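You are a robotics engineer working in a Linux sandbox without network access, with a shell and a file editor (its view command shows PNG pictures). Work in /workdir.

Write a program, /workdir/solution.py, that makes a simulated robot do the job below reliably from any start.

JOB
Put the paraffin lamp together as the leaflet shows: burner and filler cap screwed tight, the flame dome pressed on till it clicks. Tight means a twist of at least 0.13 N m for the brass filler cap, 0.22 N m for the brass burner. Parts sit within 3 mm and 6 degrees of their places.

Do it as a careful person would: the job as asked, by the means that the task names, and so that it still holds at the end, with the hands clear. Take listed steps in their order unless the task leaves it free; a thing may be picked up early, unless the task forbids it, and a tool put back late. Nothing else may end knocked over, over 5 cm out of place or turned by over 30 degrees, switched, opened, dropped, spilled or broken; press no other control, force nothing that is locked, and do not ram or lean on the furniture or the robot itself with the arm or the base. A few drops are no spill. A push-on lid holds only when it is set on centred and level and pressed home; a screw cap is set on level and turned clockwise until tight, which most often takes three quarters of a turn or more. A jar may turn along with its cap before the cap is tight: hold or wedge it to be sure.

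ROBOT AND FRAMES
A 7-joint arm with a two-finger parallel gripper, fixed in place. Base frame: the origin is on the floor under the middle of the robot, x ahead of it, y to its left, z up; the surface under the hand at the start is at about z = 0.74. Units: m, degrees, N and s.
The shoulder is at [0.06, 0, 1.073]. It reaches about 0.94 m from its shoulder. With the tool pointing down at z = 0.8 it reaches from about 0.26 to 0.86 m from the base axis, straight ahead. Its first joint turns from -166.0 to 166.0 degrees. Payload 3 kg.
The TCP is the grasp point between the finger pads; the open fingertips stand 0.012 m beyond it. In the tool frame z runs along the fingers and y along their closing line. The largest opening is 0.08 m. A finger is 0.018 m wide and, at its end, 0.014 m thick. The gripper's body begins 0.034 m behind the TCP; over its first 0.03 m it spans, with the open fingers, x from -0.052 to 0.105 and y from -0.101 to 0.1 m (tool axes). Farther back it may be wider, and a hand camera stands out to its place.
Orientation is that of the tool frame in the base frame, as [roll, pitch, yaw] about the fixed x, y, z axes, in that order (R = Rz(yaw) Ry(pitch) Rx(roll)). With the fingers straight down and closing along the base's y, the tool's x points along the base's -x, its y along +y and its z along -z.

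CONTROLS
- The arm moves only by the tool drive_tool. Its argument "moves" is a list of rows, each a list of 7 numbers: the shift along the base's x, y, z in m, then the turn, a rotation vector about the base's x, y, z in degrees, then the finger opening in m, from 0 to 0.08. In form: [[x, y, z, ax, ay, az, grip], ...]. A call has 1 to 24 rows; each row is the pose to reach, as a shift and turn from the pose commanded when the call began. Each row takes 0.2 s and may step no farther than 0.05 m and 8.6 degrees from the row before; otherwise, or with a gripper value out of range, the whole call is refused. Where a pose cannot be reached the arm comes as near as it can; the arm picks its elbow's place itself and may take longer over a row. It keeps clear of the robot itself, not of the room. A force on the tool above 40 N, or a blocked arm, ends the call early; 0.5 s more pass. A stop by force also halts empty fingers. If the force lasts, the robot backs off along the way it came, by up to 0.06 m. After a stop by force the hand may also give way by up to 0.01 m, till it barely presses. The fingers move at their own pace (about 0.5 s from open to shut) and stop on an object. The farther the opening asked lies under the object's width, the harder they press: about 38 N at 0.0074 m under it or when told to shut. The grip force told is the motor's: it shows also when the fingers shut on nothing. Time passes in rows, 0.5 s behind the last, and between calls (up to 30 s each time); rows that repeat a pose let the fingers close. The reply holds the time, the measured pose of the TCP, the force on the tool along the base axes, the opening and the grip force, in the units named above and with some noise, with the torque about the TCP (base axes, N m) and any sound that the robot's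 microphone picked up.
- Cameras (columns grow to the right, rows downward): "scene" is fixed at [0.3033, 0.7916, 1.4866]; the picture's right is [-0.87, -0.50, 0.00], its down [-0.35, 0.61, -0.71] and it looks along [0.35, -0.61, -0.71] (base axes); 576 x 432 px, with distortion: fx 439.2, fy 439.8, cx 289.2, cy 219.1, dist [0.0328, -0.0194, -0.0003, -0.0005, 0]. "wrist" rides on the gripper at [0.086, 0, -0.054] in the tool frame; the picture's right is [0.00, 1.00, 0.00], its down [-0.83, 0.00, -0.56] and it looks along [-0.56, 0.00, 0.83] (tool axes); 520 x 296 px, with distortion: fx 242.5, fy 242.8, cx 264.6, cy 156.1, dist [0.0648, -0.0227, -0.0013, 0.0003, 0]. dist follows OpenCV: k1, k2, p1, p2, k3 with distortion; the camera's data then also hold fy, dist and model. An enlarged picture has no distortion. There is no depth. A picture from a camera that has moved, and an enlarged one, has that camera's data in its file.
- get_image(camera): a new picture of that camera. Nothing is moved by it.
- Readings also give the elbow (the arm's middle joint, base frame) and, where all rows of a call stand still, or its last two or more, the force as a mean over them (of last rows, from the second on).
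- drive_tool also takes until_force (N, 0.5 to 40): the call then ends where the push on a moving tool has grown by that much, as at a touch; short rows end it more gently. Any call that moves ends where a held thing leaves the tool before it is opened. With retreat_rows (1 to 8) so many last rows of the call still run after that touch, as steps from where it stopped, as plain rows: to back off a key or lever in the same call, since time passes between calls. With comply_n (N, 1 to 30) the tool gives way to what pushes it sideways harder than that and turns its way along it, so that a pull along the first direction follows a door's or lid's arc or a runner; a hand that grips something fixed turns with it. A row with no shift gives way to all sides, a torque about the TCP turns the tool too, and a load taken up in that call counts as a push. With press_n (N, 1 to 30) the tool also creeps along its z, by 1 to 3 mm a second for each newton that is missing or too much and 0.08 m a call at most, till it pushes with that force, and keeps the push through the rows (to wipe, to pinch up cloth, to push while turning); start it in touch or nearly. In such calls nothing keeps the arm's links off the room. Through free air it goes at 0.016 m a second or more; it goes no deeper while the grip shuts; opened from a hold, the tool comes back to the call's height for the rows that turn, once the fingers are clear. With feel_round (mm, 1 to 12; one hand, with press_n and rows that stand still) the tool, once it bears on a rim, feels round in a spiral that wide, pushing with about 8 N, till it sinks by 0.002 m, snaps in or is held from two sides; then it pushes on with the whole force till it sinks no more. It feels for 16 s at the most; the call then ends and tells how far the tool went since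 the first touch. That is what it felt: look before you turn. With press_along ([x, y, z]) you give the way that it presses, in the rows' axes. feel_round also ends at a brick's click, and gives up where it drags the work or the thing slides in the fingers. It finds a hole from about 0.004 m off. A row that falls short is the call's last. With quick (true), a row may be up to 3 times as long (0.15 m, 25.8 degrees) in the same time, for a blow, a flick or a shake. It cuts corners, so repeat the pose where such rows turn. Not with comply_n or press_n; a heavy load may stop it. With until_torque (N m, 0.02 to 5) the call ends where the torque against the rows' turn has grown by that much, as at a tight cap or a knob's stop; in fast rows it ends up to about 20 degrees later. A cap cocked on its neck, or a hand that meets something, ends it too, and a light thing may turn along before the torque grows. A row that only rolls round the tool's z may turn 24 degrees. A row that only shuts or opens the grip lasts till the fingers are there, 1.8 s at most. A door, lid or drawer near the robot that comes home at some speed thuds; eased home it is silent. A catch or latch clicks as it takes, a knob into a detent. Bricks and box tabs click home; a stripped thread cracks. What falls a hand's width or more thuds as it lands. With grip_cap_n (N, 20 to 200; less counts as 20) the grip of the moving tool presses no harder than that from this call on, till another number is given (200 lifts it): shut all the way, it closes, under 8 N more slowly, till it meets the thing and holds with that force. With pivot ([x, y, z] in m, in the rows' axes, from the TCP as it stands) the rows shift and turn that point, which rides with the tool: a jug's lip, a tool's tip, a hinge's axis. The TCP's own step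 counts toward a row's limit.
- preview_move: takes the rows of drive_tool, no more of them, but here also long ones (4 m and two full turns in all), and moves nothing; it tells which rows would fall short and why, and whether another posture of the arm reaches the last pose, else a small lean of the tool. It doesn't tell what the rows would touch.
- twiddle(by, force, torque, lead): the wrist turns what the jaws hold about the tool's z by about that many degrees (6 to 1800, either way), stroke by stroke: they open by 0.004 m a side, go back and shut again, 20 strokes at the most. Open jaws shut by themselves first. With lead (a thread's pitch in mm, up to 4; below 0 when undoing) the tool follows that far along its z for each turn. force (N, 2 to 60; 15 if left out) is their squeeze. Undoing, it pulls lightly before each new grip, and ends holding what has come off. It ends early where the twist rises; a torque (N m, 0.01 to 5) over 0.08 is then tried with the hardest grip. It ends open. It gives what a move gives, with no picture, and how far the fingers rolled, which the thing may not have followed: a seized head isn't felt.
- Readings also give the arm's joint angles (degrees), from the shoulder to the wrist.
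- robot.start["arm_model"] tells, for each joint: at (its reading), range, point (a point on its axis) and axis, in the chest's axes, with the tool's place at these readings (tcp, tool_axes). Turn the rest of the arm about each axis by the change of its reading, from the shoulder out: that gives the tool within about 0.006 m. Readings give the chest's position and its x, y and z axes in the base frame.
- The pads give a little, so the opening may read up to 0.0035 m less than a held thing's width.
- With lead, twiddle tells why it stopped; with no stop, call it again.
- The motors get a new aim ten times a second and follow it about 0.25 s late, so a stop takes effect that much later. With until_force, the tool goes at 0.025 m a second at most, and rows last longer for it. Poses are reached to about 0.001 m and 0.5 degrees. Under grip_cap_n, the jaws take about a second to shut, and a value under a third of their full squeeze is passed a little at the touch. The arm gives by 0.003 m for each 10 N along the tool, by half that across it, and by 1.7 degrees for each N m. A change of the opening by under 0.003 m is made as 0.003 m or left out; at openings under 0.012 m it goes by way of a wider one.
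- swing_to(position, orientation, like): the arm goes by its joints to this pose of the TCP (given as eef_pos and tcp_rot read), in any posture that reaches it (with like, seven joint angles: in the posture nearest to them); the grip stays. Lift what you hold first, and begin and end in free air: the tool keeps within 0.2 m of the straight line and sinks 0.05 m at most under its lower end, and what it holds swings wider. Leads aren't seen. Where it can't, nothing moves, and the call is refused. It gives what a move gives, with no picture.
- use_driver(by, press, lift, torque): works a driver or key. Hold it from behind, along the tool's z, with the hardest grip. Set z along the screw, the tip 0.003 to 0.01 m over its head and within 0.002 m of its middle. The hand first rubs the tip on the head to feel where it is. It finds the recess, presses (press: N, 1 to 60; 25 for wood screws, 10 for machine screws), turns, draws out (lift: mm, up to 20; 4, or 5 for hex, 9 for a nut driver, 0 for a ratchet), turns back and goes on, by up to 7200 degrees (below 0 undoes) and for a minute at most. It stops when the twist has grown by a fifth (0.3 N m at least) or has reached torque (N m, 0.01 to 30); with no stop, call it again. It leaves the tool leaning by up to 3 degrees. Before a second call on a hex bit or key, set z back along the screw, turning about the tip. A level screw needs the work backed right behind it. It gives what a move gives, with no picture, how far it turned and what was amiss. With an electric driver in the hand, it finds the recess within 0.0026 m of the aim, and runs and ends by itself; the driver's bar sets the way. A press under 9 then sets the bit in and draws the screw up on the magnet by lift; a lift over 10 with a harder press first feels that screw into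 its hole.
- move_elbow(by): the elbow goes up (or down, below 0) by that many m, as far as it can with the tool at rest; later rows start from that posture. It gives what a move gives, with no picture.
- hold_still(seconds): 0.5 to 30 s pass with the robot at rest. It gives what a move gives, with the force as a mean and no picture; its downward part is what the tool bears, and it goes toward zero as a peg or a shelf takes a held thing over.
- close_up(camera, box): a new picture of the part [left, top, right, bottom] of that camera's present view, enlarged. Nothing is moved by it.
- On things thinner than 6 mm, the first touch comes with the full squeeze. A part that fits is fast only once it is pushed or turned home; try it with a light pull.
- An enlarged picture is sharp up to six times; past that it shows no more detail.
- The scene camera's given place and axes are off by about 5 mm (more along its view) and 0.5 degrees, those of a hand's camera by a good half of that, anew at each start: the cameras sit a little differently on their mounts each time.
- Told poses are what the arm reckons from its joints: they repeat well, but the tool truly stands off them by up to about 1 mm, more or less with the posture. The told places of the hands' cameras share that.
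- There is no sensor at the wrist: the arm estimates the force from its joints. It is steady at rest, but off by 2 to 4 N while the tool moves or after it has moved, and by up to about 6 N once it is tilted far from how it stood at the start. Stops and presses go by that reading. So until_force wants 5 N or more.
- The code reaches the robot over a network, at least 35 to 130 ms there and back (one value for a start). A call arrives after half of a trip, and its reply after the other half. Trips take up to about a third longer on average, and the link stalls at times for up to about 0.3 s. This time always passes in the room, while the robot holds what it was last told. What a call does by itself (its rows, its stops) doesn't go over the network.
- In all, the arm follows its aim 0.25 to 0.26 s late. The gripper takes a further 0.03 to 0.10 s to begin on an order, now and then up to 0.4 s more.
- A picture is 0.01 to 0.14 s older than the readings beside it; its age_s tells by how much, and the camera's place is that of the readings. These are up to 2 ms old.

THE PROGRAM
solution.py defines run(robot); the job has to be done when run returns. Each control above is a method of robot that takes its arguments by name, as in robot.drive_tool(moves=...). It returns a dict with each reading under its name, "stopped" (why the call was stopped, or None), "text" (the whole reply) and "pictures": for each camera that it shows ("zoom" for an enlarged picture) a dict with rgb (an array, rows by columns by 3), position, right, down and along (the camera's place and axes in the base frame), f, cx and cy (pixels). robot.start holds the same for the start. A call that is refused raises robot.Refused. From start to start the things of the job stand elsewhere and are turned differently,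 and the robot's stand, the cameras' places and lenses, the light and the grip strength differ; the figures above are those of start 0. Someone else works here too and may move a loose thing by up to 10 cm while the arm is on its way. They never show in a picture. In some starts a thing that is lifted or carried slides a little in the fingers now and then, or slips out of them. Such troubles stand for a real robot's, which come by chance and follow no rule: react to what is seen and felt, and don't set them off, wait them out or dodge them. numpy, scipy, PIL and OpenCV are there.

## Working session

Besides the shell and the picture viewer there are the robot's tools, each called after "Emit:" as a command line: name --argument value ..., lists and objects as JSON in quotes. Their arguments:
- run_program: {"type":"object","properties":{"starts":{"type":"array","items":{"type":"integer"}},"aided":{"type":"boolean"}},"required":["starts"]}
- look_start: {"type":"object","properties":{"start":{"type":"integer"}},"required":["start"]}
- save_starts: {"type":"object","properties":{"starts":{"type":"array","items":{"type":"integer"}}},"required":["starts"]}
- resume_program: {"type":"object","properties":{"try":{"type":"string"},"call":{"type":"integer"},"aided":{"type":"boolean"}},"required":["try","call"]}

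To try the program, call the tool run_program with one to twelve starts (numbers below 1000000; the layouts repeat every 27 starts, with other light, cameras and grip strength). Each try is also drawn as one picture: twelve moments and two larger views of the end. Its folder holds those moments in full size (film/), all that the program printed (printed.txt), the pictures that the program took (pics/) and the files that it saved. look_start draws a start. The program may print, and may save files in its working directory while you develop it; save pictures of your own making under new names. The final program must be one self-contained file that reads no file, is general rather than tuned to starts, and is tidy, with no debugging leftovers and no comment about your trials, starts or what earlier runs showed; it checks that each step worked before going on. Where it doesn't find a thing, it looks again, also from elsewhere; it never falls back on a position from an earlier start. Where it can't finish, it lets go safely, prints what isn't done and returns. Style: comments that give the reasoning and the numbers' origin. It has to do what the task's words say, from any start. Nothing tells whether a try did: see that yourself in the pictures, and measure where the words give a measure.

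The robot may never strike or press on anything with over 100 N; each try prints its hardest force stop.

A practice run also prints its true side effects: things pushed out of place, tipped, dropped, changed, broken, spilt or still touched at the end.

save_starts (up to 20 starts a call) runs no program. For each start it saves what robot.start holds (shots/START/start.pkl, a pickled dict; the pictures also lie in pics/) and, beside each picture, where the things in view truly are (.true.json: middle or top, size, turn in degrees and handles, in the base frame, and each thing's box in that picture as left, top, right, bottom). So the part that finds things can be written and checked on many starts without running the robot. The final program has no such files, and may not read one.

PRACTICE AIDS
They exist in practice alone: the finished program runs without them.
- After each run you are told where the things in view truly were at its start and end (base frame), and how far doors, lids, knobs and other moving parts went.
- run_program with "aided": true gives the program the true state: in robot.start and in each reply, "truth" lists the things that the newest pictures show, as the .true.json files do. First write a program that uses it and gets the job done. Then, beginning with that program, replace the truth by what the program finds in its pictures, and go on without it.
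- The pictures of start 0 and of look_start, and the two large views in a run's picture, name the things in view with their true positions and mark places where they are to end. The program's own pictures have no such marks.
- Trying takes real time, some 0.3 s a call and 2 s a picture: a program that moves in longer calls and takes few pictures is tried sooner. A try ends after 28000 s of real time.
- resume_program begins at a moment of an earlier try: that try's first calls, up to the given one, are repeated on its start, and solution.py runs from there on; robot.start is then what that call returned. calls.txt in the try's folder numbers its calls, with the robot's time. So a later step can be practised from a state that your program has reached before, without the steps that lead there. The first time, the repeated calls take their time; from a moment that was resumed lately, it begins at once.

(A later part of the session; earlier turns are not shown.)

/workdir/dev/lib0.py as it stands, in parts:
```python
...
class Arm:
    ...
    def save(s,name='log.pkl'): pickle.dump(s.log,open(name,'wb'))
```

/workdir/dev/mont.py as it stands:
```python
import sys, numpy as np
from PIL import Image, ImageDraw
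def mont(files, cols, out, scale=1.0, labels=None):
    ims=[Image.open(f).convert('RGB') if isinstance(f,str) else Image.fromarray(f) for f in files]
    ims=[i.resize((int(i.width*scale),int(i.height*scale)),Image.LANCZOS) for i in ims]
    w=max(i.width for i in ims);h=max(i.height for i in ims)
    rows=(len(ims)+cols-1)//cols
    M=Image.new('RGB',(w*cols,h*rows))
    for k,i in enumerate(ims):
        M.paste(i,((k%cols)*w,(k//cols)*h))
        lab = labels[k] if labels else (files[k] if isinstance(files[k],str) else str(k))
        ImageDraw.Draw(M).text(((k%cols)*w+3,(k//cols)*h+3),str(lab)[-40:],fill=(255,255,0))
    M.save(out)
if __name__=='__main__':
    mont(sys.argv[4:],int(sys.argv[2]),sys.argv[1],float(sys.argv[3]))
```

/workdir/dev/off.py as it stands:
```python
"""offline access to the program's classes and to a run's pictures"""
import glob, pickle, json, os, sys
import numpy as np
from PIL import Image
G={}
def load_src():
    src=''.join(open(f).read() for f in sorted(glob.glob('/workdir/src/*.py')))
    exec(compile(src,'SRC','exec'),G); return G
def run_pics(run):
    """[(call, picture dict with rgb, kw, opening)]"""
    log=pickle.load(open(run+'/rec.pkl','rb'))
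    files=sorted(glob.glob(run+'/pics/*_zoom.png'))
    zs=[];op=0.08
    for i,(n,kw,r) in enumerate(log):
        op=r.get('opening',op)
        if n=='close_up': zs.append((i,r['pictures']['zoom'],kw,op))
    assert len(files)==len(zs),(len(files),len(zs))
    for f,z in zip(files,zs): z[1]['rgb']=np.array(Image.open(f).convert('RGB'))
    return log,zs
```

Emit:
run_program --starts '[0,1,2,3,4,5,6,7,8,9]' --aided true

```text
start 0: the program ran to its end; ended at 15 s after 45 calls; force stops 0; side effects: none; picture: runs/018_start0/film.png
truly, at the start (base frame, m): paraffin lamp tank middle [0.576, 0.15, 0.787], turned -31.0 degrees; small red washer middle [0.79, -0.194, 0.742], turned 175.0 degrees; wick tube middle [0.744, 0.155, 0.777], turned 153.0 degrees; cork washer middle [0.546, -0.006, 0.756], turned -119.0 degrees; shade ring middle [0.819, -0.036, 0.747], turned -170.0 degrees; chimney holder middle [0.506, 0.504, 0.748], turned 43.0 degrees; glass chimney middle [0.768, 0.318, 0.81], turned 162.0 degrees; lamp shade middle [0.572, -0.291, 0.789], turned -150.0 degrees; brass filler cap middle [0.666, -0.118, 0.748], turned -85.0 degrees; brass burner middle [0.676, 0.44, 0.757], turned -138.0 degrees; steel flame dome middle [0.8, 0.166, 0.751], turned 50.0 degrees; wick block middle [0.58, 0.3, 0.763], turned -90.0 degrees; washer board middle [0.533, -0.028, 0.747], turned -119.0 degrees
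truly, at the end (base frame, m): paraffin lamp tank middle [0.576, 0.15, 0.787], turned -31.0 degrees; small red washer middle [0.79, -0.194, 0.742], turned 175.0 degrees; wick tube middle [0.744, 0.155, 0.777], turned 153.0 degrees; cork washer middle [0.546, -0.006, 0.756], turned -119.0 degrees; shade ring middle [0.819, -0.036, 0.747], turned -170.0 degrees; chimney holder middle [0.506, 0.504, 0.748], turned 43.0 degrees; glass chimney middle [0.768, 0.318, 0.81], turned 162.0 degrees; lamp shade middle [0.572, -0.291, 0.789], turned -150.0 degrees; brass filler cap middle [0.666, -0.118, 0.748], turned -85.0 degrees; brass burner middle [0.676, 0.44, 0.757], turned -138.0 degrees; steel flame dome middle [0.8, 0.166, 0.751], turned 50.0 degrees; washer board middle [0.533, -0.028, 0.747], turned -119.0 degrees

start 1: the program ran to its end; ended at 19 s after 45 calls; force stops 0; side effects: none; picture: runs/018_start1/film.png
truly, at the start (base frame, m): paraffin lamp tank middle [0.681, 0.216, 0.787], turned -142.0 degrees; small red washer middle [0.539, 0.288, 0.742], turned -102.0 degrees; wick tube middle [0.555, 0.087, 0.777], turned 80.0 degrees; cork washer middle [0.451, 0.115, 0.756], turned -52.0 degrees; shade ring middle [0.762, -0.024, 0.747], turned -172.0 degrees; chimney holder middle [0.626, 0.361, 0.748], turned 98.0 degrees; glass chimney middle [0.716, 0.388, 0.81], turned 149.0 degrees; lamp shade middle [0.668, -0.213, 0.789], turned -40.0 degrees; brass filler cap middle [0.521, -0.108, 0.748], turned -44.0 degrees; brass burner middle [0.622, 0.457, 0.757], turned -155.0 degrees; steel flame dome middle [0.583, 0.536, 0.751], turned 53.0 degrees; washer board middle [0.466, 0.095, 0.747], turned -52.0 degrees
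truly, at the end (base frame, m): paraffin lamp tank middle [0.681, 0.216, 0.787], turned -142.0 degrees; small red washer middle [0.539, 0.288, 0.742], turned -102.0 degrees; wick tube middle [0.555, 0.087, 0.777], turned 80.0 degrees; cork washer middle [0.451, 0.115, 0.756], turned -52.0 degrees; shade ring middle [0.762, -0.024, 0.747], turned -172.0 degrees; chimney holder middle [0.626, 0.361, 0.748], turned 98.0 degrees; glass chimney middle [0.716, 0.388, 0.81], turned 149.0 degrees; lamp shade middle [0.668, -0.213, 0.789], turned -40.0 degrees; brass filler cap middle [0.521, -0.108, 0.748], turned -44.0 degrees; brass burner middle [0.622, 0.457, 0.757], turned -155.0 degrees; steel flame dome middle [0.583, 0.536, 0.751], turned 53.0 degrees; wick block middle [0.53, 0.35, 0.763], turned -90.0 degrees

start 2: the program ran to its end; ended at 19 s after 44 calls; force stops 0; side effects: none; picture: runs/018_start2/film.png
truly, at the start (base frame, m): paraffin lamp tank middle [0.684, 0.067, 0.787], turned -45.0 degrees; small red washer middle [0.394, 0.025, 0.742], turned 118.0 degrees; wick tube middle [0.611, 0.316, 0.777], turned 67.0 degrees; cork washer middle [0.52, 0.052, 0.756], turned -98.0 degrees; shade ring middle [0.682, -0.157, 0.747], turned -72.0 degrees; chimney holder middle [0.54, 0.358, 0.748], turned -148.0 degrees; glass chimney middle [0.657, 0.433, 0.81], turned 159.0 degrees; lamp shade middle [0.575, -0.379, 0.789], turned 93.0 degrees; brass filler cap middle [0.467, -0.212, 0.748], turned 167.0 degrees; brass burner middle [0.501, 0.147, 0.757], turned 104.0 degrees; steel flame dome middle [0.466, 0.217, 0.751], turned 47.0 degrees; wick block middle [0.53, 0.25, 0.763], turned -90.0 degrees; washer board middle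 [0.516, 0.028, 0.747], turned -98.0 degrees
truly, at the end (base frame, m): paraffin lamp tank middle [0.684, 0.067, 0.787], turned -45.0 degrees; small red washer middle [0.394, 0.025, 0.742], turned 118.0 degrees; wick tube middle [0.611, 0.316, 0.777], turned 67.0 degrees; cork washer middle [0.52, 0.052, 0.756], turned -98.0 degrees; shade ring middle [0.682, -0.157, 0.747], turned -72.0 degrees; chimney holder middle [0.54, 0.358, 0.748], turned -148.0 degrees; glass chimney middle [0.657, 0.433, 0.81], turned 159.0 degrees; lamp shade middle [0.575, -0.379, 0.789], turned 93.0 degrees; brass filler cap middle [0.467, -0.212, 0.748], turned 167.0 degrees; brass burner middle [0.501, 0.147, 0.757], turned 104.0 degrees; steel flame dome middle [0.466, 0.217, 0.751], turned 47.0 degrees; washer board middle [0.516, 0.028, 0.747], turned -98.0 degrees

start 3: the program ran to its end; ended at 17 s after 45 calls; force stops 0; side effects: none; picture: runs/018_start3/film.png
truly, at the start (base frame, m): paraffin lamp tank middle [0.572, 0.171, 0.787], turned 76.0 degrees; small red washer middle [0.769, -0.135, 0.742], turned -138.0 degrees; wick tube middle [0.704, 0.439, 0.777], turned -70.0 degrees; cork washer middle [0.609, 0.026, 0.756], turned -76.0 degrees; shade ring middle [0.773, 0.033, 0.747], turned -13.0 degrees; chimney holder middle [0.753, 0.3, 0.748], turned 165.0 degrees; glass chimney middle [0.614, 0.656, 0.81], turned 4.0 degrees; lamp shade middle [0.714, -0.271, 0.789], turned 35.0 degrees; brass filler cap middle [0.578, -0.138, 0.748], turned 47.0 degrees; brass burner middle [0.633, 0.425, 0.757], turned 17.0 degrees; steel flame dome middle [0.61, 0.517, 0.751], turned -12.0 degrees; washer board middle [0.615, 0.002,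 0.747], turned -76.0 degrees
truly, at the end (base frame, m): paraffin lamp tank middle [0.572, 0.171, 0.787], turned 76.0 degrees; small red washer middle [0.769, -0.135, 0.742], turned -138.0 degrees; wick tube middle [0.704, 0.439, 0.777], turned -70.0 degrees; cork washer middle [0.609, 0.026, 0.756], turned -76.0 degrees; shade ring middle [0.773, 0.033, 0.747], turned -13.0 degrees; chimney holder middle [0.753, 0.3, 0.748], turned 165.0 degrees; glass chimney middle [0.614, 0.656, 0.81], turned 4.0 degrees; lamp shade middle [0.714, -0.271, 0.789], turned 35.0 degrees; brass filler cap middle [0.578, -0.138, 0.748], turned 47.0 degrees; brass burner middle [0.633, 0.425, 0.757], turned 17.0 degrees; steel flame dome middle [0.61, 0.517, 0.751], turned -12.0 degrees

start 4: the program ran to its end; ended at 17 s after 44 calls; force stops 0; side effects: none; picture: runs/018_start4/film.png
truly, at the start (base frame, m): paraffin lamp tank middle [0.796, 0.082, 0.787], turned 11.0 degrees; small red washer middle [0.658, 0.147, 0.742], turned 153.0 degrees; wick tube middle [0.741, 0.206, 0.777], turned -98.0 degrees; cork washer middle [0.575, -0.074, 0.756], turned -116.0 degrees; shade ring middle [0.761, -0.091, 0.747], turned -93.0 degrees; chimney holder middle [0.544, 0.05, 0.748], turned -102.0 degrees; glass chimney middle [0.447, 0.271, 0.81], turned -12.0 degrees; lamp shade middle [0.536, -0.336, 0.789], turned 14.0 degrees; brass filler cap middle [0.653, -0.27, 0.748], turned -54.0 degrees; brass burner middle [0.71, 0.414, 0.757], turned 83.0 degrees; steel flame dome middle [0.669, 0.078, 0.751], turned -119.0 degrees; washer board middle [0.564, -0.096, 0.747], turned -116.0 degrees
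truly, at the end (base frame, m): paraffin lamp tank middle [0.796, 0.082, 0.787], turned 11.0 degrees; small red washer middle [0.658, 0.147, 0.742], turned 153.0 degrees; wick tube middle [0.741, 0.206, 0.777], turned -98.0 degrees; cork washer middle [0.575, -0.074, 0.756], turned -116.0 degrees; shade ring middle [0.761, -0.091, 0.747], turned -93.0 degrees; chimney holder middle [0.544, 0.05, 0.748], turned -102.0 degrees; glass chimney middle [0.447, 0.271, 0.81], turned -12.0 degrees; lamp shade middle [0.536, -0.336, 0.789], turned 14.0 degrees; brass filler cap middle [0.653, -0.27, 0.748], turned -54.0 degrees; brass burner middle [0.71, 0.414, 0.757], turned 83.0 degrees; steel flame dome middle [0.669, 0.078, 0.751], turned -119.0 degrees; wick block middle [0.63, 0.25, 0.763], turned -90.0 degrees

start 5: the program ran to its end; ended at 17 s after 44 calls; force stops 0; side effects: none; picture: runs/018_start5/film.png
truly, at the start (base frame, m): paraffin lamp tank middle [0.39, -0.301, 0.787], turned -141.0 degrees; small red washer middle [0.583, -0.446, 0.742], turned -79.0 degrees; wick tube middle [0.686, -0.253, 0.777], turned 149.0 degrees; cork washer middle [0.436, -0.49, 0.756], turned -155.0 degrees; shade ring middle [0.479, -0.647, 0.747], turned -151.0 degrees; chimney holder middle [0.773, -0.199, 0.748], turned -54.0 degrees; glass chimney middle [0.668, -0.333, 0.81], turned 126.0 degrees; lamp shade middle [0.281, -0.745, 0.789], turned 90.0 degrees; brass filler cap middle [0.136, -0.44, 0.748], turned 53.0 degrees; brass burner middle [0.604, -0.566, 0.757], turned -74.0 degrees; steel flame dome middle [0.552, -0.076, 0.751], turned 101.0 degrees; wick block middle [0.587, -0.233, 0.763], turned -135.0 degrees; washer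 board middle [0.414, -0.501, 0.747], turned -155.0 degrees
truly, at the end (base frame, m): paraffin lamp tank middle [0.39, -0.301, 0.787], turned -141.0 degrees; small red washer middle [0.583, -0.446, 0.742], turned -79.0 degrees; wick tube middle [0.686, -0.253, 0.777], turned 149.0 degrees; cork washer middle [0.436, -0.49, 0.756], turned -155.0 degrees; shade ring middle [0.479, -0.647, 0.747], turned -151.0 degrees; chimney holder middle [0.773, -0.199, 0.748], turned -54.0 degrees; glass chimney middle [0.668, -0.333, 0.81], turned 126.0 degrees; lamp shade middle [0.281, -0.745, 0.789], turned 90.0 degrees; brass filler cap middle [0.136, -0.44, 0.748], turned 53.0 degrees; brass burner middle [0.604, -0.566, 0.757], turned -74.0 degrees; steel flame dome middle [0.552, -0.076, 0.751], turned 101.0 degrees; wick block middle [0.587, -0.233, 0.763], turned -135.0 degrees

start 6: the program ran to its end; ended at 18 s after 45 calls; force stops 0; side effects: none; picture: runs/018_start6/film.png
truly, at the start (base frame, m): paraffin lamp tank middle [0.705, 0.058, 0.787], turned -89.0 degrees; small red washer middle [0.829, -0.066, 0.742], turned -128.0 degrees; wick tube middle [0.716, -0.094, 0.777], turned -179.0 degrees; cork washer middle [0.636, -0.067, 0.756], turned -73.0 degrees; shade ring middle [0.824, -0.179, 0.747], turned -90.0 degrees; chimney holder middle [0.643, 0.303, 0.748], turned 78.0 degrees; glass chimney middle [0.773, 0.431, 0.81], turned 178.0 degrees; lamp shade middle [0.71, -0.417, 0.789], turned -46.0 degrees; brass filler cap middle [0.849, -0.01, 0.748], turned -156.0 degrees; brass burner middle [0.597, 0.417, 0.757], turned -45.0 degrees; steel flame dome middle [0.828, 0.112, 0.751], turned 135.0 degrees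; wick block middle [0.68, 0.2, 0.763], turned -90.0 degrees; washer board middle [0.644, -0.091, 0.747], turned -73.0 degrees
truly, at the end (base frame, m): paraffin lamp tank middle [0.705, 0.058, 0.787], turned -89.0 degrees; small red washer middle [0.829, -0.066, 0.742], turned -128.0 degrees; wick tube middle [0.716, -0.094, 0.777], turned -179.0 degrees; cork washer middle [0.636, -0.067, 0.756], turned -73.0 degrees; shade ring middle [0.824, -0.179, 0.747], turned -90.0 degrees; glass chimney middle [0.773, 0.431, 0.81], turned 178.0 degrees; lamp shade middle [0.71, -0.417, 0.789], turned -46.0 degrees; brass filler cap middle [0.849, -0.01, 0.748], turned -156.0 degrees; steel flame dome middle [0.828, 0.112, 0.751], turned 135.0 degrees

start 7: the program ran to its end; ended at 17 s after 45 calls; force stops 0; side effects: none; picture: runs/018_start7/film.png
truly, at the start (base frame, m): paraffin lamp tank middle [0.721, 0.122, 0.787], turned -99.0 degrees; small red washer middle [0.755, -0.083, 0.746], turned -150.0 degrees; wick tube middle [0.694, 0.234, 0.777], turned -169.0 degrees; cork washer middle [0.492, 0.055, 0.756], turned -95.0 degrees; shade ring middle [0.78, -0.082, 0.747], turned -72.0 degrees; chimney holder middle [0.488, 0.385, 0.748], turned -161.0 degrees; glass chimney middle [0.714, 0.456, 0.81], turned -48.0 degrees; lamp shade middle [0.779, -0.269, 0.789], turned 93.0 degrees; brass filler cap middle [0.537, -0.141, 0.748], turned -79.0 degrees; brass burner middle [0.811, 0.314, 0.757], turned -34.0 degrees; steel flame dome middle [0.593, 0.623, 0.751], turned -116.0 degrees; washer board middle [0.49, 0.03, 0.747], turned -95.0 degrees
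truly, at the end (base frame, m): paraffin lamp tank middle [0.721, 0.122, 0.787], turned -99.0 degrees; small red washer middle [0.755, -0.083, 0.746], turned -150.0 degrees; wick tube middle [0.694, 0.234, 0.777], turned -169.0 degrees; cork washer middle [0.492, 0.055, 0.756], turned -95.0 degrees; shade ring middle [0.78, -0.082, 0.747], turned -72.0 degrees; chimney holder middle [0.488, 0.385, 0.748], turned -161.0 degrees; glass chimney middle [0.714, 0.456, 0.81], turned -48.0 degrees; lamp shade middle [0.779, -0.269, 0.789], turned 93.0 degrees; brass filler cap middle [0.537, -0.141, 0.748], turned -79.0 degrees; brass burner middle [0.811, 0.314, 0.757], turned -34.0 degrees; steel flame dome middle [0.593, 0.623, 0.751], turned -116.0 degrees

start 8: the program ran to its end; ended at 17 s after 45 calls; force stops 0; side effects: none; picture: runs/018_start8/film.png
truly, at the start (base frame, m): paraffin lamp tank middle [0.646, 0.225, 0.787], turned 91.0 degrees; small red washer middle [0.633, -0.131, 0.742], turned -39.0 degrees; wick tube middle [0.572, 0.114, 0.777], turned -38.0 degrees; cork washer middle [0.608, 0.016, 0.756], turned -62.0 degrees; shade ring middle [0.815, 0.045, 0.747], turned -70.0 degrees; chimney holder middle [0.481, 0.235, 0.748], turned 33.0 degrees; glass chimney middle [0.683, 0.46, 0.81], turned 158.0 degrees; lamp shade middle [0.876, -0.186, 0.789], turned -11.0 degrees; brass filler cap middle [0.393, -0.079, 0.748], turned 29.0 degrees; brass burner middle [0.671, 0.113, 0.757], turned -99.0 degrees; steel flame dome middle [0.439, 0.514, 0.751], turned 21.0 degrees; wick block middle [0.58, 0.35, 0.763], turned -90.0 degrees
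truly, at the end (base frame, m): paraffin lamp tank middle [0.646, 0.225, 0.787], turned 91.0 degrees; small red washer middle [0.633, -0.131, 0.742], turned -39.0 degrees; wick tube middle [0.572, 0.114, 0.777], turned -38.0 degrees; cork washer middle [0.608, 0.016, 0.756], turned -62.0 degrees; shade ring middle [0.815, 0.045, 0.747], turned -70.0 degrees; chimney holder middle [0.481, 0.235, 0.748], turned 33.0 degrees; glass chimney middle [0.683, 0.46, 0.81], turned 158.0 degrees; lamp shade middle [0.876, -0.186, 0.789], turned -11.0 degrees; brass filler cap middle [0.393, -0.079, 0.748], turned 29.0 degrees; brass burner middle [0.671, 0.113, 0.757], turned -99.0 degrees; steel flame dome middle [0.439, 0.514, 0.751], turned 21.0 degrees; washer board middle [0.62, -0.006, 0.747], turned -62.0 degrees

start 9: the program ran to its end; ended at 17 s after 45 calls; force stops 0; side effects: none; picture: runs/018_start9/film.png
truly, at the start (base frame, m): paraffin lamp tank middle [0.695, 0.146, 0.787], turned -87.0 degrees; small red washer middle [0.526, -0.085, 0.742], turned -57.0 degrees; wick tube middle [0.421, 0.186, 0.777], turned 18.0 degrees; cork washer middle [0.491, 0.032, 0.756], turned -92.0 degrees; shade ring middle [0.751, -0.036, 0.747], turned -79.0 degrees; chimney holder middle [0.741, 0.421, 0.748], turned 68.0 degrees; glass chimney middle [0.57, 0.421, 0.81], turned -13.0 degrees; lamp shade middle [0.839, -0.275, 0.789], turned -59.0 degrees; brass filler cap middle [0.599, -0.139, 0.748], turned 112.0 degrees; brass burner middle [0.655, 0.413, 0.757], turned -169.0 degrees; steel flame dome middle [0.793, 0.322, 0.751], turned -172.0 degrees; washer board middle [0.49, 0.007, 0.747], turned -92.0 degrees
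truly, at the end (base frame, m): paraffin lamp tank middle [0.695, 0.146, 0.787], turned -87.0 degrees; small red washer middle [0.526, -0.085, 0.742], turned -57.0 degrees; wick tube middle [0.421, 0.186, 0.777], turned 18.0 degrees; cork washer middle [0.491, 0.032, 0.756], turned -92.0 degrees; shade ring middle [0.751, -0.036, 0.747], turned -79.0 degrees; chimney holder middle [0.741, 0.421, 0.748], turned 68.0 degrees; glass chimney middle [0.57, 0.421, 0.81], turned -13.0 degrees; lamp shade middle [0.839, -0.275, 0.789], turned -59.0 degrees; brass filler cap middle [0.599, -0.139, 0.748], turned 112.0 degrees; brass burner middle [0.655, 0.413, 0.757], turned -169.0 degrees; steel flame dome middle [0.793, 0.322, 0.751], turned -172.0 degrees
```

Emit:
run_program --starts '[10,11,12,13,14,15,16,17,18,19]' --aided true

```text
start 10: the program ran to its end; ended at 16 s after 44 calls; force stops 0; side effects: none; picture: runs/019_start10/film.png
truly, at the start (base frame, m): paraffin lamp tank middle [0.636, 0.078, 0.787], turned -84.0 degrees; small red washer middle [0.462, 0.087, 0.742], turned -114.0 degrees; wick tube middle [0.712, 0.204, 0.777], turned 64.0 degrees; cork washer middle [0.492, -0.094, 0.756], turned -75.0 degrees; shade ring middle [0.734, -0.118, 0.747], turned 16.0 degrees; chimney holder middle [0.34, 0.279, 0.748], turned 41.0 degrees; glass chimney middle [0.656, 0.396, 0.81], turned -40.0 degrees; lamp shade middle [0.712, -0.322, 0.789], turned -135.0 degrees; brass filler cap middle [0.539, -0.282, 0.748], turned 90.0 degrees; brass burner middle [0.644, 0.23, 0.757], turned 164.0 degrees; steel flame dome middle [0.432, 0.171, 0.751], turned -110.0 degrees; wick block middle [0.53, 0.25, 0.763], turned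 -90.0 degrees; washer board middle [0.499, -0.118, 0.747], turned -75.0 degrees
truly, at the end (base frame, m): paraffin lamp tank middle [0.636, 0.078, 0.787], turned -84.0 degrees; small red washer middle [0.462, 0.087, 0.742], turned -114.0 degrees; wick tube middle [0.712, 0.204, 0.777], turned 64.0 degrees; cork washer middle [0.492, -0.094, 0.756], turned -75.0 degrees; shade ring middle [0.734, -0.118, 0.747], turned 16.0 degrees; chimney holder middle [0.34, 0.279, 0.748], turned 41.0 degrees; glass chimney middle [0.656, 0.396, 0.81], turned -40.0 degrees; lamp shade middle [0.712, -0.322, 0.789], turned -135.0 degrees; brass filler cap middle [0.539, -0.282, 0.748], turned 90.0 degrees; brass burner middle [0.644, 0.23, 0.757], turned 164.0 degrees; steel flame dome middle [0.432, 0.171, 0.751], turned -110.0 degrees; washer board middle [0.499, -0.118, 0.747], turned -75.0 degrees

start 11: the program ran to its end; ended at 15 s after 44 calls; force stops 0; side effects: none; picture: runs/019_start11/film.png
truly, at the start (base frame, m): paraffin lamp tank middle [0.753, 0.131, 0.787], turned -86.0 degrees; small red washer middle [0.703, -0.002, 0.742], turned 18.0 degrees; wick tube middle [0.699, 0.491, 0.777], turned -140.0 degrees; cork washer middle [0.52, -0.038, 0.756], turned -92.0 degrees; shade ring middle [0.885, -0.095, 0.747], turned 168.0 degrees; chimney holder middle [0.769, 0.428, 0.748], turned -159.0 degrees; glass chimney middle [0.758, 0.339, 0.81], turned -92.0 degrees; lamp shade middle [0.62, -0.295, 0.789], turned 95.0 degrees; brass filler cap middle [0.529, -0.178, 0.748], turned 102.0 degrees; brass burner middle [0.623, 0.034, 0.757], turned -58.0 degrees; steel flame dome middle [0.674, 0.388, 0.751], turned 176.0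 degrees; washer board middle [0.519, -0.063, 0.747], turned -92.0 degrees
truly, at the end (base frame, m): paraffin lamp tank middle [0.753, 0.131, 0.787], turned -86.0 degrees; small red washer middle [0.703, -0.002, 0.742], turned 18.0 degrees; wick tube middle [0.699, 0.491, 0.777], turned -140.0 degrees; cork washer middle [0.52, -0.038, 0.756], turned -92.0 degrees; shade ring middle [0.885, -0.095, 0.747], turned 168.0 degrees; chimney holder middle [0.769, 0.428, 0.748], turned -159.0 degrees; glass chimney middle [0.758, 0.339, 0.81], turned -92.0 degrees; lamp shade middle [0.62, -0.295, 0.789], turned 95.0 degrees; brass filler cap middle [0.529, -0.178, 0.748], turned 102.0 degrees; brass burner middle [0.623, 0.034, 0.757], turned -58.0 degrees; steel flame dome middle [0.674, 0.388, 0.751], turned 176.0 degrees

start 12: the program ran to its end; ended at 20 s after 45 calls; force stops 0; side effects: none; picture: runs/019_start12/film.png
truly, at the start (base frame, m): paraffin lamp tank middle [0.549, 0.25, 0.787], turned -54.0 degrees; small red washer middle [0.718, 0.066, 0.753], turned -14.0 degrees; wick tube middle [0.805, 0.154, 0.777], turned -120.0 degrees; cork washer middle [0.519, 0.079, 0.756], turned -68.0 degrees; shade ring middle [0.768, 0.016, 0.747], turned -78.0 degrees; chimney holder middle [0.469, 0.488, 0.748], turned 48.0 degrees; glass chimney middle [0.64, 0.515, 0.81], turned -45.0 degrees; lamp shade middle [0.57, -0.133, 0.789], turned 173.0 degrees; brass filler cap middle [0.815, -0.254, 0.748], turned -16.0 degrees; brass burner middle [0.722, 0.438, 0.757], turned -121.0 degrees; steel flame dome middle [0.765, 0.308, 0.751], turned -72.0 degrees; wick block middle [0.58, 0.4, 0.763], turned -90.0 degrees
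truly, at the end (base frame, m): paraffin lamp tank middle [0.549, 0.25, 0.787], turned -54.0 degrees; small red washer middle [0.718, 0.066, 0.753], turned -14.0 degrees; wick tube middle [0.805, 0.154, 0.777], turned -120.0 degrees; cork washer middle [0.519, 0.079, 0.756], turned -68.0 degrees; shade ring middle [0.768, 0.016, 0.747], turned -78.0 degrees; chimney holder middle [0.469, 0.488, 0.748], turned 48.0 degrees; glass chimney middle [0.64, 0.515, 0.81], turned -45.0 degrees; lamp shade middle [0.57, -0.133, 0.789], turned 173.0 degrees; brass filler cap middle [0.815, -0.254, 0.748], turned -16.0 degrees; brass burner middle [0.722, 0.438, 0.757], turned -121.0 degrees; steel flame dome middle [0.765, 0.308, 0.751], turned -72.0 degrees

start 13: the program ran to its end; ended at 14 s after 45 calls; force stops 0; side effects: none; picture: runs/019_start13/film.png
truly, at the start (base frame, m): paraffin lamp tank middle [0.6, 0.239, 0.787], turned 166.0 degrees; small red washer middle [0.831, 0.205, 0.742], turned 74.0 degrees; wick tube middle [0.381, 0.316, 0.777], turned -12.0 degrees; cork washer middle [0.52, 0.053, 0.756], turned -75.0 degrees; shade ring middle [0.7, 0.044, 0.747], turned 92.0 degrees; chimney holder middle [0.658, 0.511, 0.748], turned -54.0 degrees; glass chimney middle [0.339, 0.471, 0.81], turned -160.0 degrees; lamp shade middle [0.702, -0.175, 0.789], turned -3.0 degrees; brass filler cap middle [0.433, -0.096, 0.748], turned 43.0 degrees; brass burner middle [0.438, 0.203, 0.757], turned -51.0 degrees; steel flame dome middle [0.505, 0.62, 0.751], turned -132.0 degrees; washer board middle [0.527, 0.029, 0.747], turned -75.0 degrees
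truly, at the end (base frame, m): paraffin lamp tank middle [0.6, 0.239, 0.787], turned 166.0 degrees; small red washer middle [0.831, 0.205, 0.742], turned 74.0 degrees; wick tube middle [0.381, 0.316, 0.777], turned -12.0 degrees; cork washer middle [0.52, 0.053, 0.756], turned -75.0 degrees; shade ring middle [0.7, 0.044, 0.747], turned 92.0 degrees; chimney holder middle [0.658, 0.511, 0.748], turned -54.0 degrees; glass chimney middle [0.339, 0.471, 0.81], turned -160.0 degrees; lamp shade middle [0.702, -0.175, 0.789], turned -3.0 degrees; brass filler cap middle [0.433, -0.096, 0.748], turned 43.0 degrees; brass burner middle [0.438, 0.203, 0.757], turned -51.0 degrees; steel flame dome middle [0.505, 0.62, 0.751], turned -132.0 degrees

start 14: the program ran to its end; ended at 15 s after 43 calls; force stops 0; side effects: none; picture: runs/019_start14/film.png
truly, at the start (base frame, m): paraffin lamp tank middle [0.46, 0.083, 0.787], turned -172.0 degrees; small red washer middle [0.434, -0.258, 0.742], turned -73.0 degrees; wick tube middle [0.68, 0.229, 0.777], turned 11.0 degrees; cork washer middle [0.514, -0.097, 0.756], turned -100.0 degrees; shade ring middle [0.715, -0.041, 0.747], turned -95.0 degrees; chimney holder middle [0.354, 0.297, 0.748], turned 113.0 degrees; glass chimney middle [0.712, 0.101, 0.81], turned -53.0 degrees; lamp shade middle [0.707, -0.323, 0.789], turned -51.0 degrees; brass filler cap middle [0.581, -0.082, 0.748], turned 129.0 degrees; brass burner middle [0.518, 0.378, 0.757], turned 85.0 degrees; steel flame dome middle [0.675, 0.452, 0.751], turned 152.0 degrees; washer board middle [0.51, -0.121, 0.747], turned -100.0 degrees; wick block middle [0.53, 0.25, 0.763], turned -90.0 degrees
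truly, at the end (base frame, m): paraffin lamp tank middle [0.46, 0.083, 0.787], turned -172.0 degrees; small red washer middle [0.434, -0.258, 0.742], turned -73.0 degrees; wick tube middle [0.68, 0.229, 0.777], turned 11.0 degrees; cork washer middle [0.514, -0.097, 0.756], turned -100.0 degrees; shade ring middle [0.715, -0.041, 0.747], turned -95.0 degrees; chimney holder middle [0.354, 0.297, 0.748], turned 113.0 degrees; glass chimney middle [0.712, 0.101, 0.81], turned -53.0 degrees; lamp shade middle [0.707, -0.323, 0.789], turned -51.0 degrees; brass filler cap middle [0.581, -0.082, 0.748], turned 129.0 degrees; brass burner middle [0.518, 0.378, 0.757], turned 85.0 degrees; steel flame dome middle [0.675, 0.452, 0.751], turned 152.0 degrees; wick block middle [0.53, 0.25, 0.763], turned -90.0 degrees

start 15: the program ran to its end; ended at 16 s after 45 calls; force stops 0; side effects: none; picture: runs/019_start15/film.png
truly, at the start (base frame, m): paraffin lamp tank middle [0.728, 0.184, 0.787], turned 131.0 degrees; small red washer middle [0.658, -0.077, 0.742], turned -68.0 degrees; wick tube middle [0.651, 0.492, 0.777], turned 109.0 degrees; cork washer middle [0.446, -0.066, 0.756], turned -90.0 degrees; shade ring middle [0.874, -0.244, 0.747], turned 51.0 degrees; chimney holder middle [0.477, 0.199, 0.748], turned -57.0 degrees; glass chimney middle [0.506, 0.312, 0.81], turned -109.0 degrees; lamp shade middle [0.401, -0.285, 0.789], turned -61.0 degrees; brass filler cap middle [0.742, -0.047, 0.748], turned 85.0 degrees; brass burner middle [0.417, 0.306, 0.757], turned 105.0 degrees; steel flame dome middle [0.713, 0.404, 0.751], turned -94.0 degrees; washer board middle [0.446, -0.091, 0.747], turned -90.0 degrees; wick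 block middle [0.58, 0.2, 0.763], turned -90.0 degrees
truly, at the end (base frame, m): paraffin lamp tank middle [0.728, 0.184, 0.787], turned 131.0 degrees; small red washer middle [0.658, -0.077, 0.742], turned -68.0 degrees; wick tube middle [0.651, 0.492, 0.777], turned 109.0 degrees; cork washer middle [0.446, -0.066, 0.756], turned -90.0 degrees; shade ring middle [0.874, -0.244, 0.747], turned 51.0 degrees; chimney holder middle [0.477, 0.199, 0.748], turned -57.0 degrees; glass chimney middle [0.506, 0.312, 0.81], turned -109.0 degrees; lamp shade middle [0.401, -0.285, 0.789], turned -61.0 degrees; brass filler cap middle [0.742, -0.047, 0.748], turned 85.0 degrees; brass burner middle [0.417, 0.306, 0.757], turned 105.0 degrees; steel flame dome middle [0.713, 0.404, 0.751], turned -94.0 degrees; wick block middle [0.58, 0.2, 0.763], turned -90.0 degrees

start 16: the program ran to its end; ended at 16 s after 44 calls; force stops 0; side effects: none; picture: runs/019_start16/film.png
truly, at the start (base frame, m): paraffin lamp tank middle [0.744, 0.097, 0.787], turned 34.0 degrees; small red washer middle [0.57, -0.019, 0.742], turned -8.0 degrees; wick tube middle [0.462, 0.242, 0.777], turned 141.0 degrees; cork washer middle [0.618, -0.101, 0.756], turned -75.0 degrees; shade ring middle [0.788, -0.139, 0.747], turned -98.0 degrees; chimney holder middle [0.503, 0.081, 0.748], turned -29.0 degrees; glass chimney middle [0.843, 0.411, 0.81], turned 43.0 degrees; lamp shade middle [0.788, -0.324, 0.789], turned -133.0 degrees; brass filler cap middle [0.482, -0.102, 0.748], turned 18.0 degrees; brass burner middle [0.649, 0.404, 0.757], turned 0.0 degrees; steel flame dome middle [0.711, 0.236, 0.751], turned -119.0 degrees
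truly, at the end (base frame, m): paraffin lamp tank middle [0.744, 0.097, 0.787], turned 34.0 degrees; small red washer middle [0.57, -0.019, 0.742], turned -8.0 degrees; wick tube middle [0.462, 0.242, 0.777], turned 141.0 degrees; cork washer middle [0.618, -0.101, 0.756], turned -75.0 degrees; shade ring middle [0.788, -0.139, 0.747], turned -98.0 degrees; chimney holder middle [0.503, 0.081, 0.748], turned -29.0 degrees; glass chimney middle [0.843, 0.411, 0.81], turned 43.0 degrees; lamp shade middle [0.788, -0.324, 0.789], turned -133.0 degrees; brass filler cap middle [0.482, -0.102, 0.748], turned 18.0 degrees; brass burner middle [0.649, 0.404, 0.757], turned 0.0 degrees; steel flame dome middle [0.711, 0.236, 0.751], turned -119.0 degrees; washer board middle [0.624, -0.125, 0.747], turned -75.0 degrees

start 17: the program ran to its end; ended at 18 s after 45 calls; force stops 0; side effects: none; picture: runs/019_start17/film.png
truly, at the start (base frame, m): paraffin lamp tank middle [0.758, 0.026, 0.787], turned -20.0 degrees; small red washer middle [0.41, -0.205, 0.742], turned 8.0 degrees; wick tube middle [0.543, 0.512, 0.777], turned 74.0 degrees; cork washer middle [0.504, -0.099, 0.756], turned -117.0 degrees; shade ring middle [0.697, -0.201, 0.747], turned -76.0 degrees; chimney holder middle [0.699, 0.184, 0.748], turned 113.0 degrees; glass chimney middle [0.584, 0.116, 0.81], turned -31.0 degrees; lamp shade middle [0.615, -0.392, 0.789], turned -11.0 degrees; brass filler cap middle [0.556, -0.021, 0.748], turned -38.0 degrees; brass burner middle [0.534, 0.326, 0.757], turned 8.0 degrees; steel flame dome middle [0.745, 0.347, 0.751], turned -145.0 degrees; wick block middle [0.58, 0.2, 0.763], turned -90.0 degrees; washer board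 middle [0.492, -0.122, 0.747], turned -117.0 degrees
truly, at the end (base frame, m): paraffin lamp tank middle [0.758, 0.026, 0.787], turned -20.0 degrees; small red washer middle [0.41, -0.205, 0.742], turned 8.0 degrees; wick tube middle [0.543, 0.512, 0.777], turned 74.0 degrees; cork washer middle [0.504, -0.099, 0.756], turned -117.0 degrees; shade ring middle [0.697, -0.201, 0.747], turned -76.0 degrees; chimney holder middle [0.699, 0.184, 0.748], turned 113.0 degrees; glass chimney middle [0.584, 0.116, 0.81], turned -31.0 degrees; lamp shade middle [0.615, -0.392, 0.789], turned -11.0 degrees; brass filler cap middle [0.556, -0.021, 0.748], turned -38.0 degrees; brass burner middle [0.534, 0.326, 0.757], turned 8.0 degrees; steel flame dome middle [0.745, 0.347, 0.751], turned -145.0 degrees; washer board middle [0.492, -0.122, 0.747], turned -117.0 degrees

start 18: the program ran to its end; ended at 16 s after 45 calls; force stops 0; side effects: none; picture: runs/019_start18/film.png
truly, at the start (base frame, m): paraffin lamp tank middle [0.739, 0.192, 0.787], turned -171.0 degrees; small red washer middle [0.595, 0.118, 0.742], turned 165.0 degrees; wick tube middle [0.677, 0.372, 0.777], turned 164.0 degrees; cork washer middle [0.567, -0.084, 0.756], turned -89.0 degrees; shade ring middle [0.733, -0.071, 0.747], turned 34.0 degrees; chimney holder middle [0.454, 0.121, 0.748], turned -136.0 degrees; glass chimney middle [0.764, 0.327, 0.81], turned -30.0 degrees; lamp shade middle [0.615, -0.311, 0.789], turned -43.0 degrees; brass filler cap middle [0.5, -0.053, 0.748], turned -69.0 degrees; brass burner middle [0.494, 0.306, 0.757], turned -37.0 degrees; steel flame dome middle [0.782, 0.496, 0.751], turned 40.0 degrees; wick block middle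 [0.58, 0.25, 0.763], turned -90.0 degrees; washer board middle [0.568, -0.109, 0.747], turned -89.0 degrees
truly, at the end (base frame, m): paraffin lamp tank middle [0.739, 0.192, 0.787], turned -171.0 degrees; small red washer middle [0.595, 0.118, 0.742], turned 165.0 degrees; wick tube middle [0.677, 0.372, 0.777], turned 164.0 degrees; cork washer middle [0.567, -0.084, 0.756], turned -89.0 degrees; shade ring middle [0.733, -0.071, 0.747], turned 34.0 degrees; chimney holder middle [0.454, 0.121, 0.748], turned -136.0 degrees; glass chimney middle [0.764, 0.327, 0.81], turned -30.0 degrees; lamp shade middle [0.615, -0.311, 0.789], turned -43.0 degrees; brass filler cap middle [0.5, -0.053, 0.748], turned -69.0 degrees; brass burner middle [0.494, 0.306, 0.757], turned -37.0 degrees; steel flame dome middle [0.782, 0.496, 0.751], turned 40.0 degrees; washer board middle [0.568, -0.109, 0.747], turned -89.0 degrees

start 19: the program ran to its end; ended at 17 s after 44 calls; force stops 0; side effects: none; picture: runs/019_start19/film.png
truly, at the start (base frame, m): paraffin lamp tank middle [0.745, 0.074, 0.787], turned 34.0 degrees; small red washer middle [0.57, 0.157, 0.742], turned -35.0 degrees; wick tube middle [0.722, 0.279, 0.777], turned 161.0 degrees; cork washer middle [0.516, -0.093, 0.756], turned -64.0 degrees; shade ring middle [0.711, -0.116, 0.747], turned -91.0 degrees; chimney holder middle [0.45, 0.42, 0.748], turned 150.0 degrees; glass chimney middle [0.476, 0.253, 0.81], turned -137.0 degrees; lamp shade middle [0.635, -0.292, 0.789], turned -160.0 degrees; brass filler cap middle [0.458, 0.01, 0.748], turned 85.0 degrees; brass burner middle [0.652, 0.483, 0.757], turned -74.0 degrees; steel flame dome middle [0.793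, 0.365, 0.751], turned 41.0 degrees; washer board middle [0.527, -0.115, 0.747], turned -64.0 degrees
truly, at the end (base frame, m): paraffin lamp tank middle [0.745, 0.074, 0.787], turned 34.0 degrees; small red washer middle [0.57, 0.157, 0.742], turned -35.0 degrees; wick tube middle [0.722, 0.279, 0.777], turned 161.0 degrees; cork washer middle [0.516, -0.093, 0.756], turned -64.0 degrees; shade ring middle [0.711, -0.116, 0.747], turned -91.0 degrees; chimney holder middle [0.45, 0.42, 0.748], turned 150.0 degrees; glass chimney middle [0.476, 0.253, 0.81], turned -137.0 degrees; lamp shade middle [0.635, -0.292, 0.789], turned -160.0 degrees; brass filler cap middle [0.458, 0.01, 0.748], turned 85.0 degrees; brass burner middle [0.652, 0.483, 0.757], turned -74.0 degrees; steel flame dome middle [0.793, 0.365, 0.751], turned 41.0 degrees
```

```bash
cd /workdir && cat > dev/sv.py <<'EOF'
"""load recorded surveys"""
import sys; sys.path.insert(0,'/workdir/dev')
from off import *
import cv2
from mont import mont
def survey(n, G):
    d=glob.glob('/workdir/runs/01[89]_start%d'%n)[0]
    views,T=pickle.load(open(d+'/survey.pkl','rb'))
    out=[]
    for tag,p,cam,tool in views:
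        p=dict(p); p['rgb']=cv2.imdecode(p['png'],1)
        v=G['View'](p,G['Pose'](*cam),None if tool is None else G['Pose'](*tool)); v.tag=tag
        out.append(v)
    return out,T
NAMES = dict(tank='paraffin lamp tank', red='small red washer', cap='brass filler cap', wick='wick tube', cork='cork washer', burner='brass burner', ring='shade ring', holder='chimney holder', dome='steel flame dome', chimney='glass chimney', shade='lamp shade', block='wick block')
EOF
python3 - <<'EOF'
import sys; sys.path.insert(0,'/workdir/dev')
from sv import *
G=load_src()
ims=[];lab=[]
for n in (2,5,12,16):
    vs,T=survey(n,G)
    for v in vs:
        if v.tag[2]=='all' and v.tag[0]=='wrist': ims.append(v.rgb); lab.append(str((n,v.tag)))
print([ (v.tag,v.rgb.shape,round(v.f)) for v in vs][:12])
mont(ims,3,'/tmp/m.png',1.0,lab)
EOF
```

```text
[(('wrist', 0, 'all'), (295, 520, 3), 247), (('wrist', 0, (0, 0)), (295, 520, 3), 640), (('wrist', 0, (0, 1)), (295, 520, 3), 634), (('wrist', 0, (0, 2)), (295, 520, 3), 640), (('wrist', 0, (1, 0)), (295, 520, 3), 638), (('wrist', 0, (1, 1)), (295, 520, 3), 631), (('wrist', 0, (1, 2)), (295, 520, 3), 637), (('wrist', 0, (2, 0)), (295, 520, 3), 640), (('wrist', 0, (2, 1)), (295, 520, 3), 634), (('wrist', 0, (2, 2)), (295, 520, 3), 639), (('scene', 0, 'all'), (435, 576, 3), 460), (('wrist', 1, 'all'), (295, 520, 3), 247)]
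```

View /tmp/m.png

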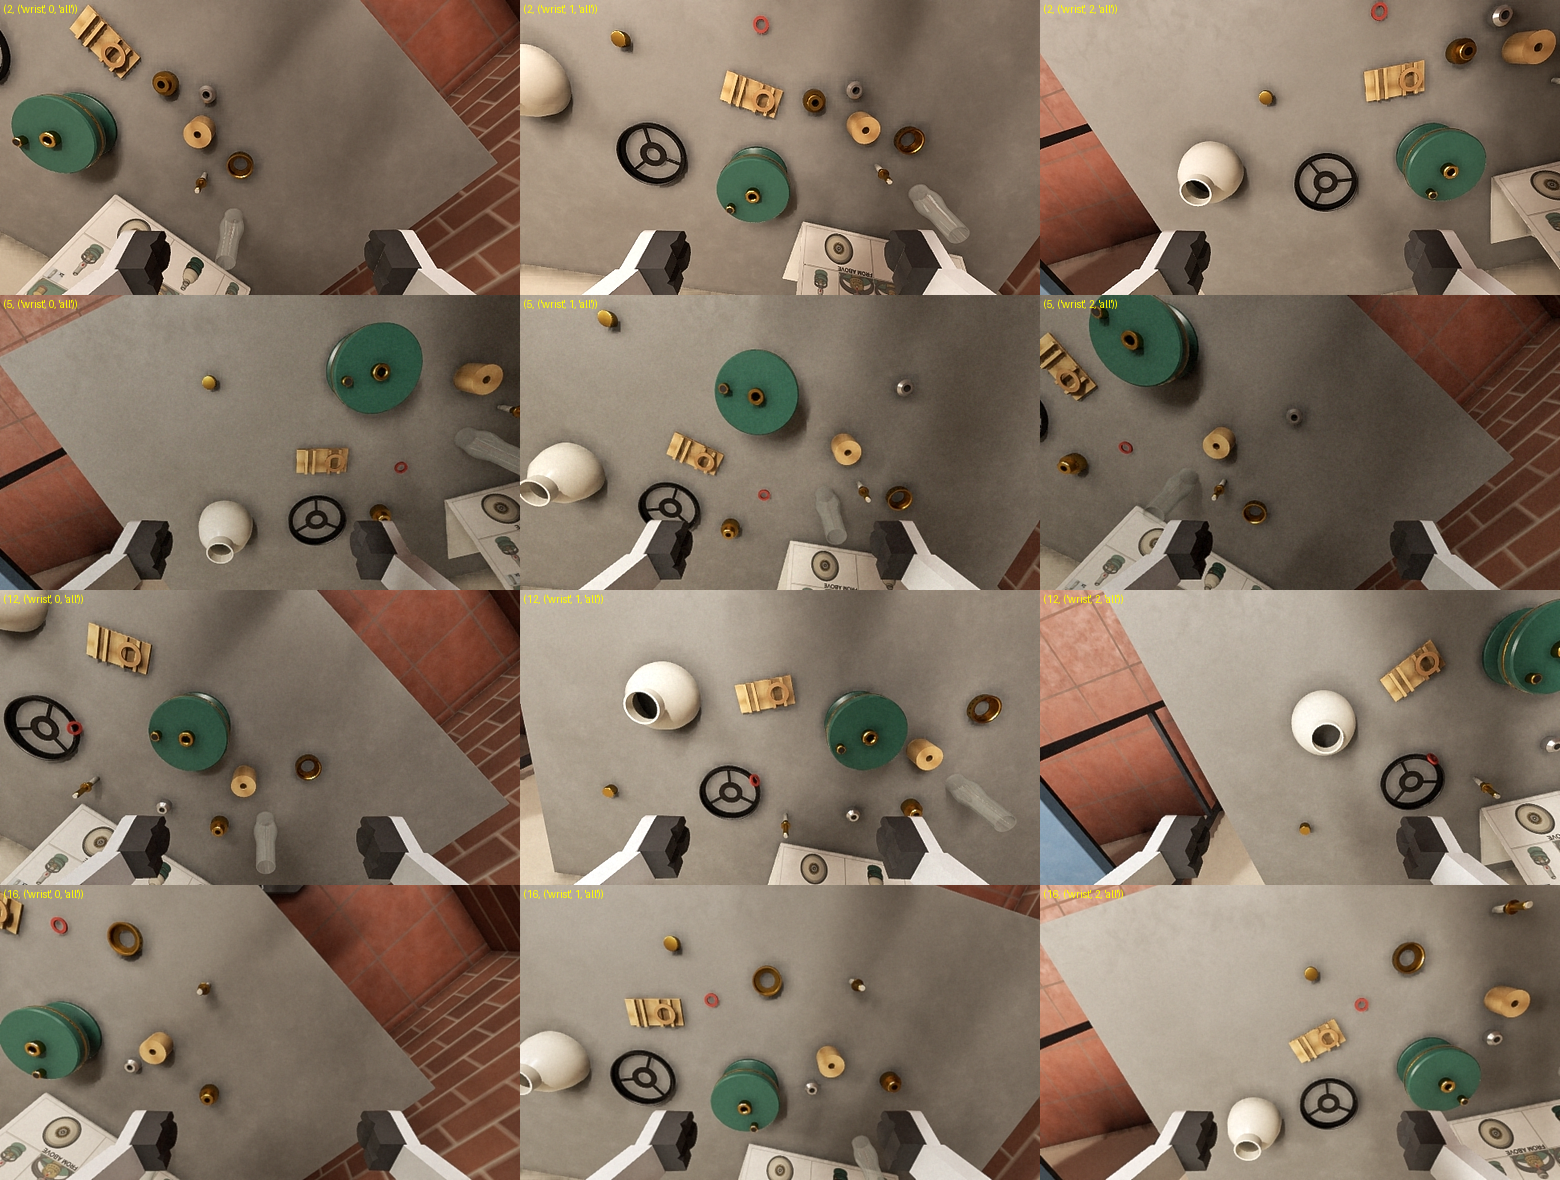

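```bash
cd /workdir && python3 - <<'EOF'
import sys; sys.path.insert(0,'/workdir/dev')
from sv import *
G=load_src(); globals().update(G)
np.set_printoptions(suppress=True,precision=3,linewidth=200)
vs,T=survey(5,G)
for v in vs[:11]:
    print(v.tag, v.f, v.centre, Rotation.from_matrix(vs[0].camera.R.T@v.camera.R).as_rotvec(degrees=True), v.camera.p, v.rgb.mean((0,1)))
def stitch(tiles):
    f=640; size=np.array([1340,760]); c=np.array([264.6,156.1])*f/247
    out=np.zeros((size[1],size[0],3),np.float32); W=np.zeros(size[::-1],np.float32)
    for t in tiles:
        s=f/t.f
        M=np.c_[np.eye(2)*s, c-s*t.centre]
        h,w=t.rgb.shape[:2]
        wt=np.outer(np.hanning(h),np.hanning(w)).astype(np.float32)
        out+=cv2.warpAffine(t.rgb*wt[...,None],M,tuple(size)); W+=cv2.warpAffine(wt,M,tuple(size))
    return (out/np.maximum(W,1e-9)[...,None]).astype(np.uint8)
im=stitch([v for v in vs if v.tag[:2]==('wrist',1) and v.tag[2]!='all'])
Image.fromarray(im).save('/tmp/m.png')
EOF
```

```text
('wrist', 0, 'all') 247.2 [264.5 155.1] [0. 0. 0.] [ 0.209 -0.345  1.229] [116.357 103.426  88.938]
('wrist', 0, (0, 0)) 640.5 [677.8 400.7] [-0.     0.     0.003] [ 0.209 -0.345  1.229] [166.089 148.309 131.997]
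('wrist', 0, (0, 1)) 634.4 [675.6 168.3] [-0.008  0.004  0.004] [ 0.209 -0.345  1.229] [148.903 126.622 110.232]
('wrist', 0, (0, 2)) 639.6 [678.1 -66.3] [-0.008  0.004  0.004] [ 0.209 -0.345  1.229] [101.795  79.615  66.932]
('wrist', 0, (1, 0)) 638.4 [271.8 401.1] [-0.008  0.004  0.004] [ 0.209 -0.345  1.229] [141.083 133.641 117.535]
('wrist', 0, (1, 1)) 631.1 [271.5 168.3] [-0.008  0.004  0.004] [ 0.209 -0.345  1.229] [144.466 132.413 114.303]
('wrist', 0, (1, 2)) 637.3 [271.8 -66.9] [-0.001  0.005  0.004] [ 0.209 -0.345  1.229] [115.593 105.034  90.886]
('wrist', 0, (2, 0)) 640.5 [-134.4  400.9] [-0.008  0.004  0.004] [ 0.209 -0.345  1.229] [78.323 78.819 63.671]
('wrist', 0, (2, 1)) 633.5 [-131.5  168.2] [-0.    -0.001  0.005] [ 0.209 -0.345  1.229] [104.301  95.421  79.923]
('wrist', 0, (2, 2)) 639.1 [-134.3  -66.2] [-0.    -0.001  0.005] [ 0.209 -0.345  1.229] [112.634 100.495  86.071]
('scene', 0, 'all') 514.3 [288.9 219.7] [  6.683 -11.791 166.497] [ 0.291 -0.063  1.957] [124.202 112.485 102.341]
```

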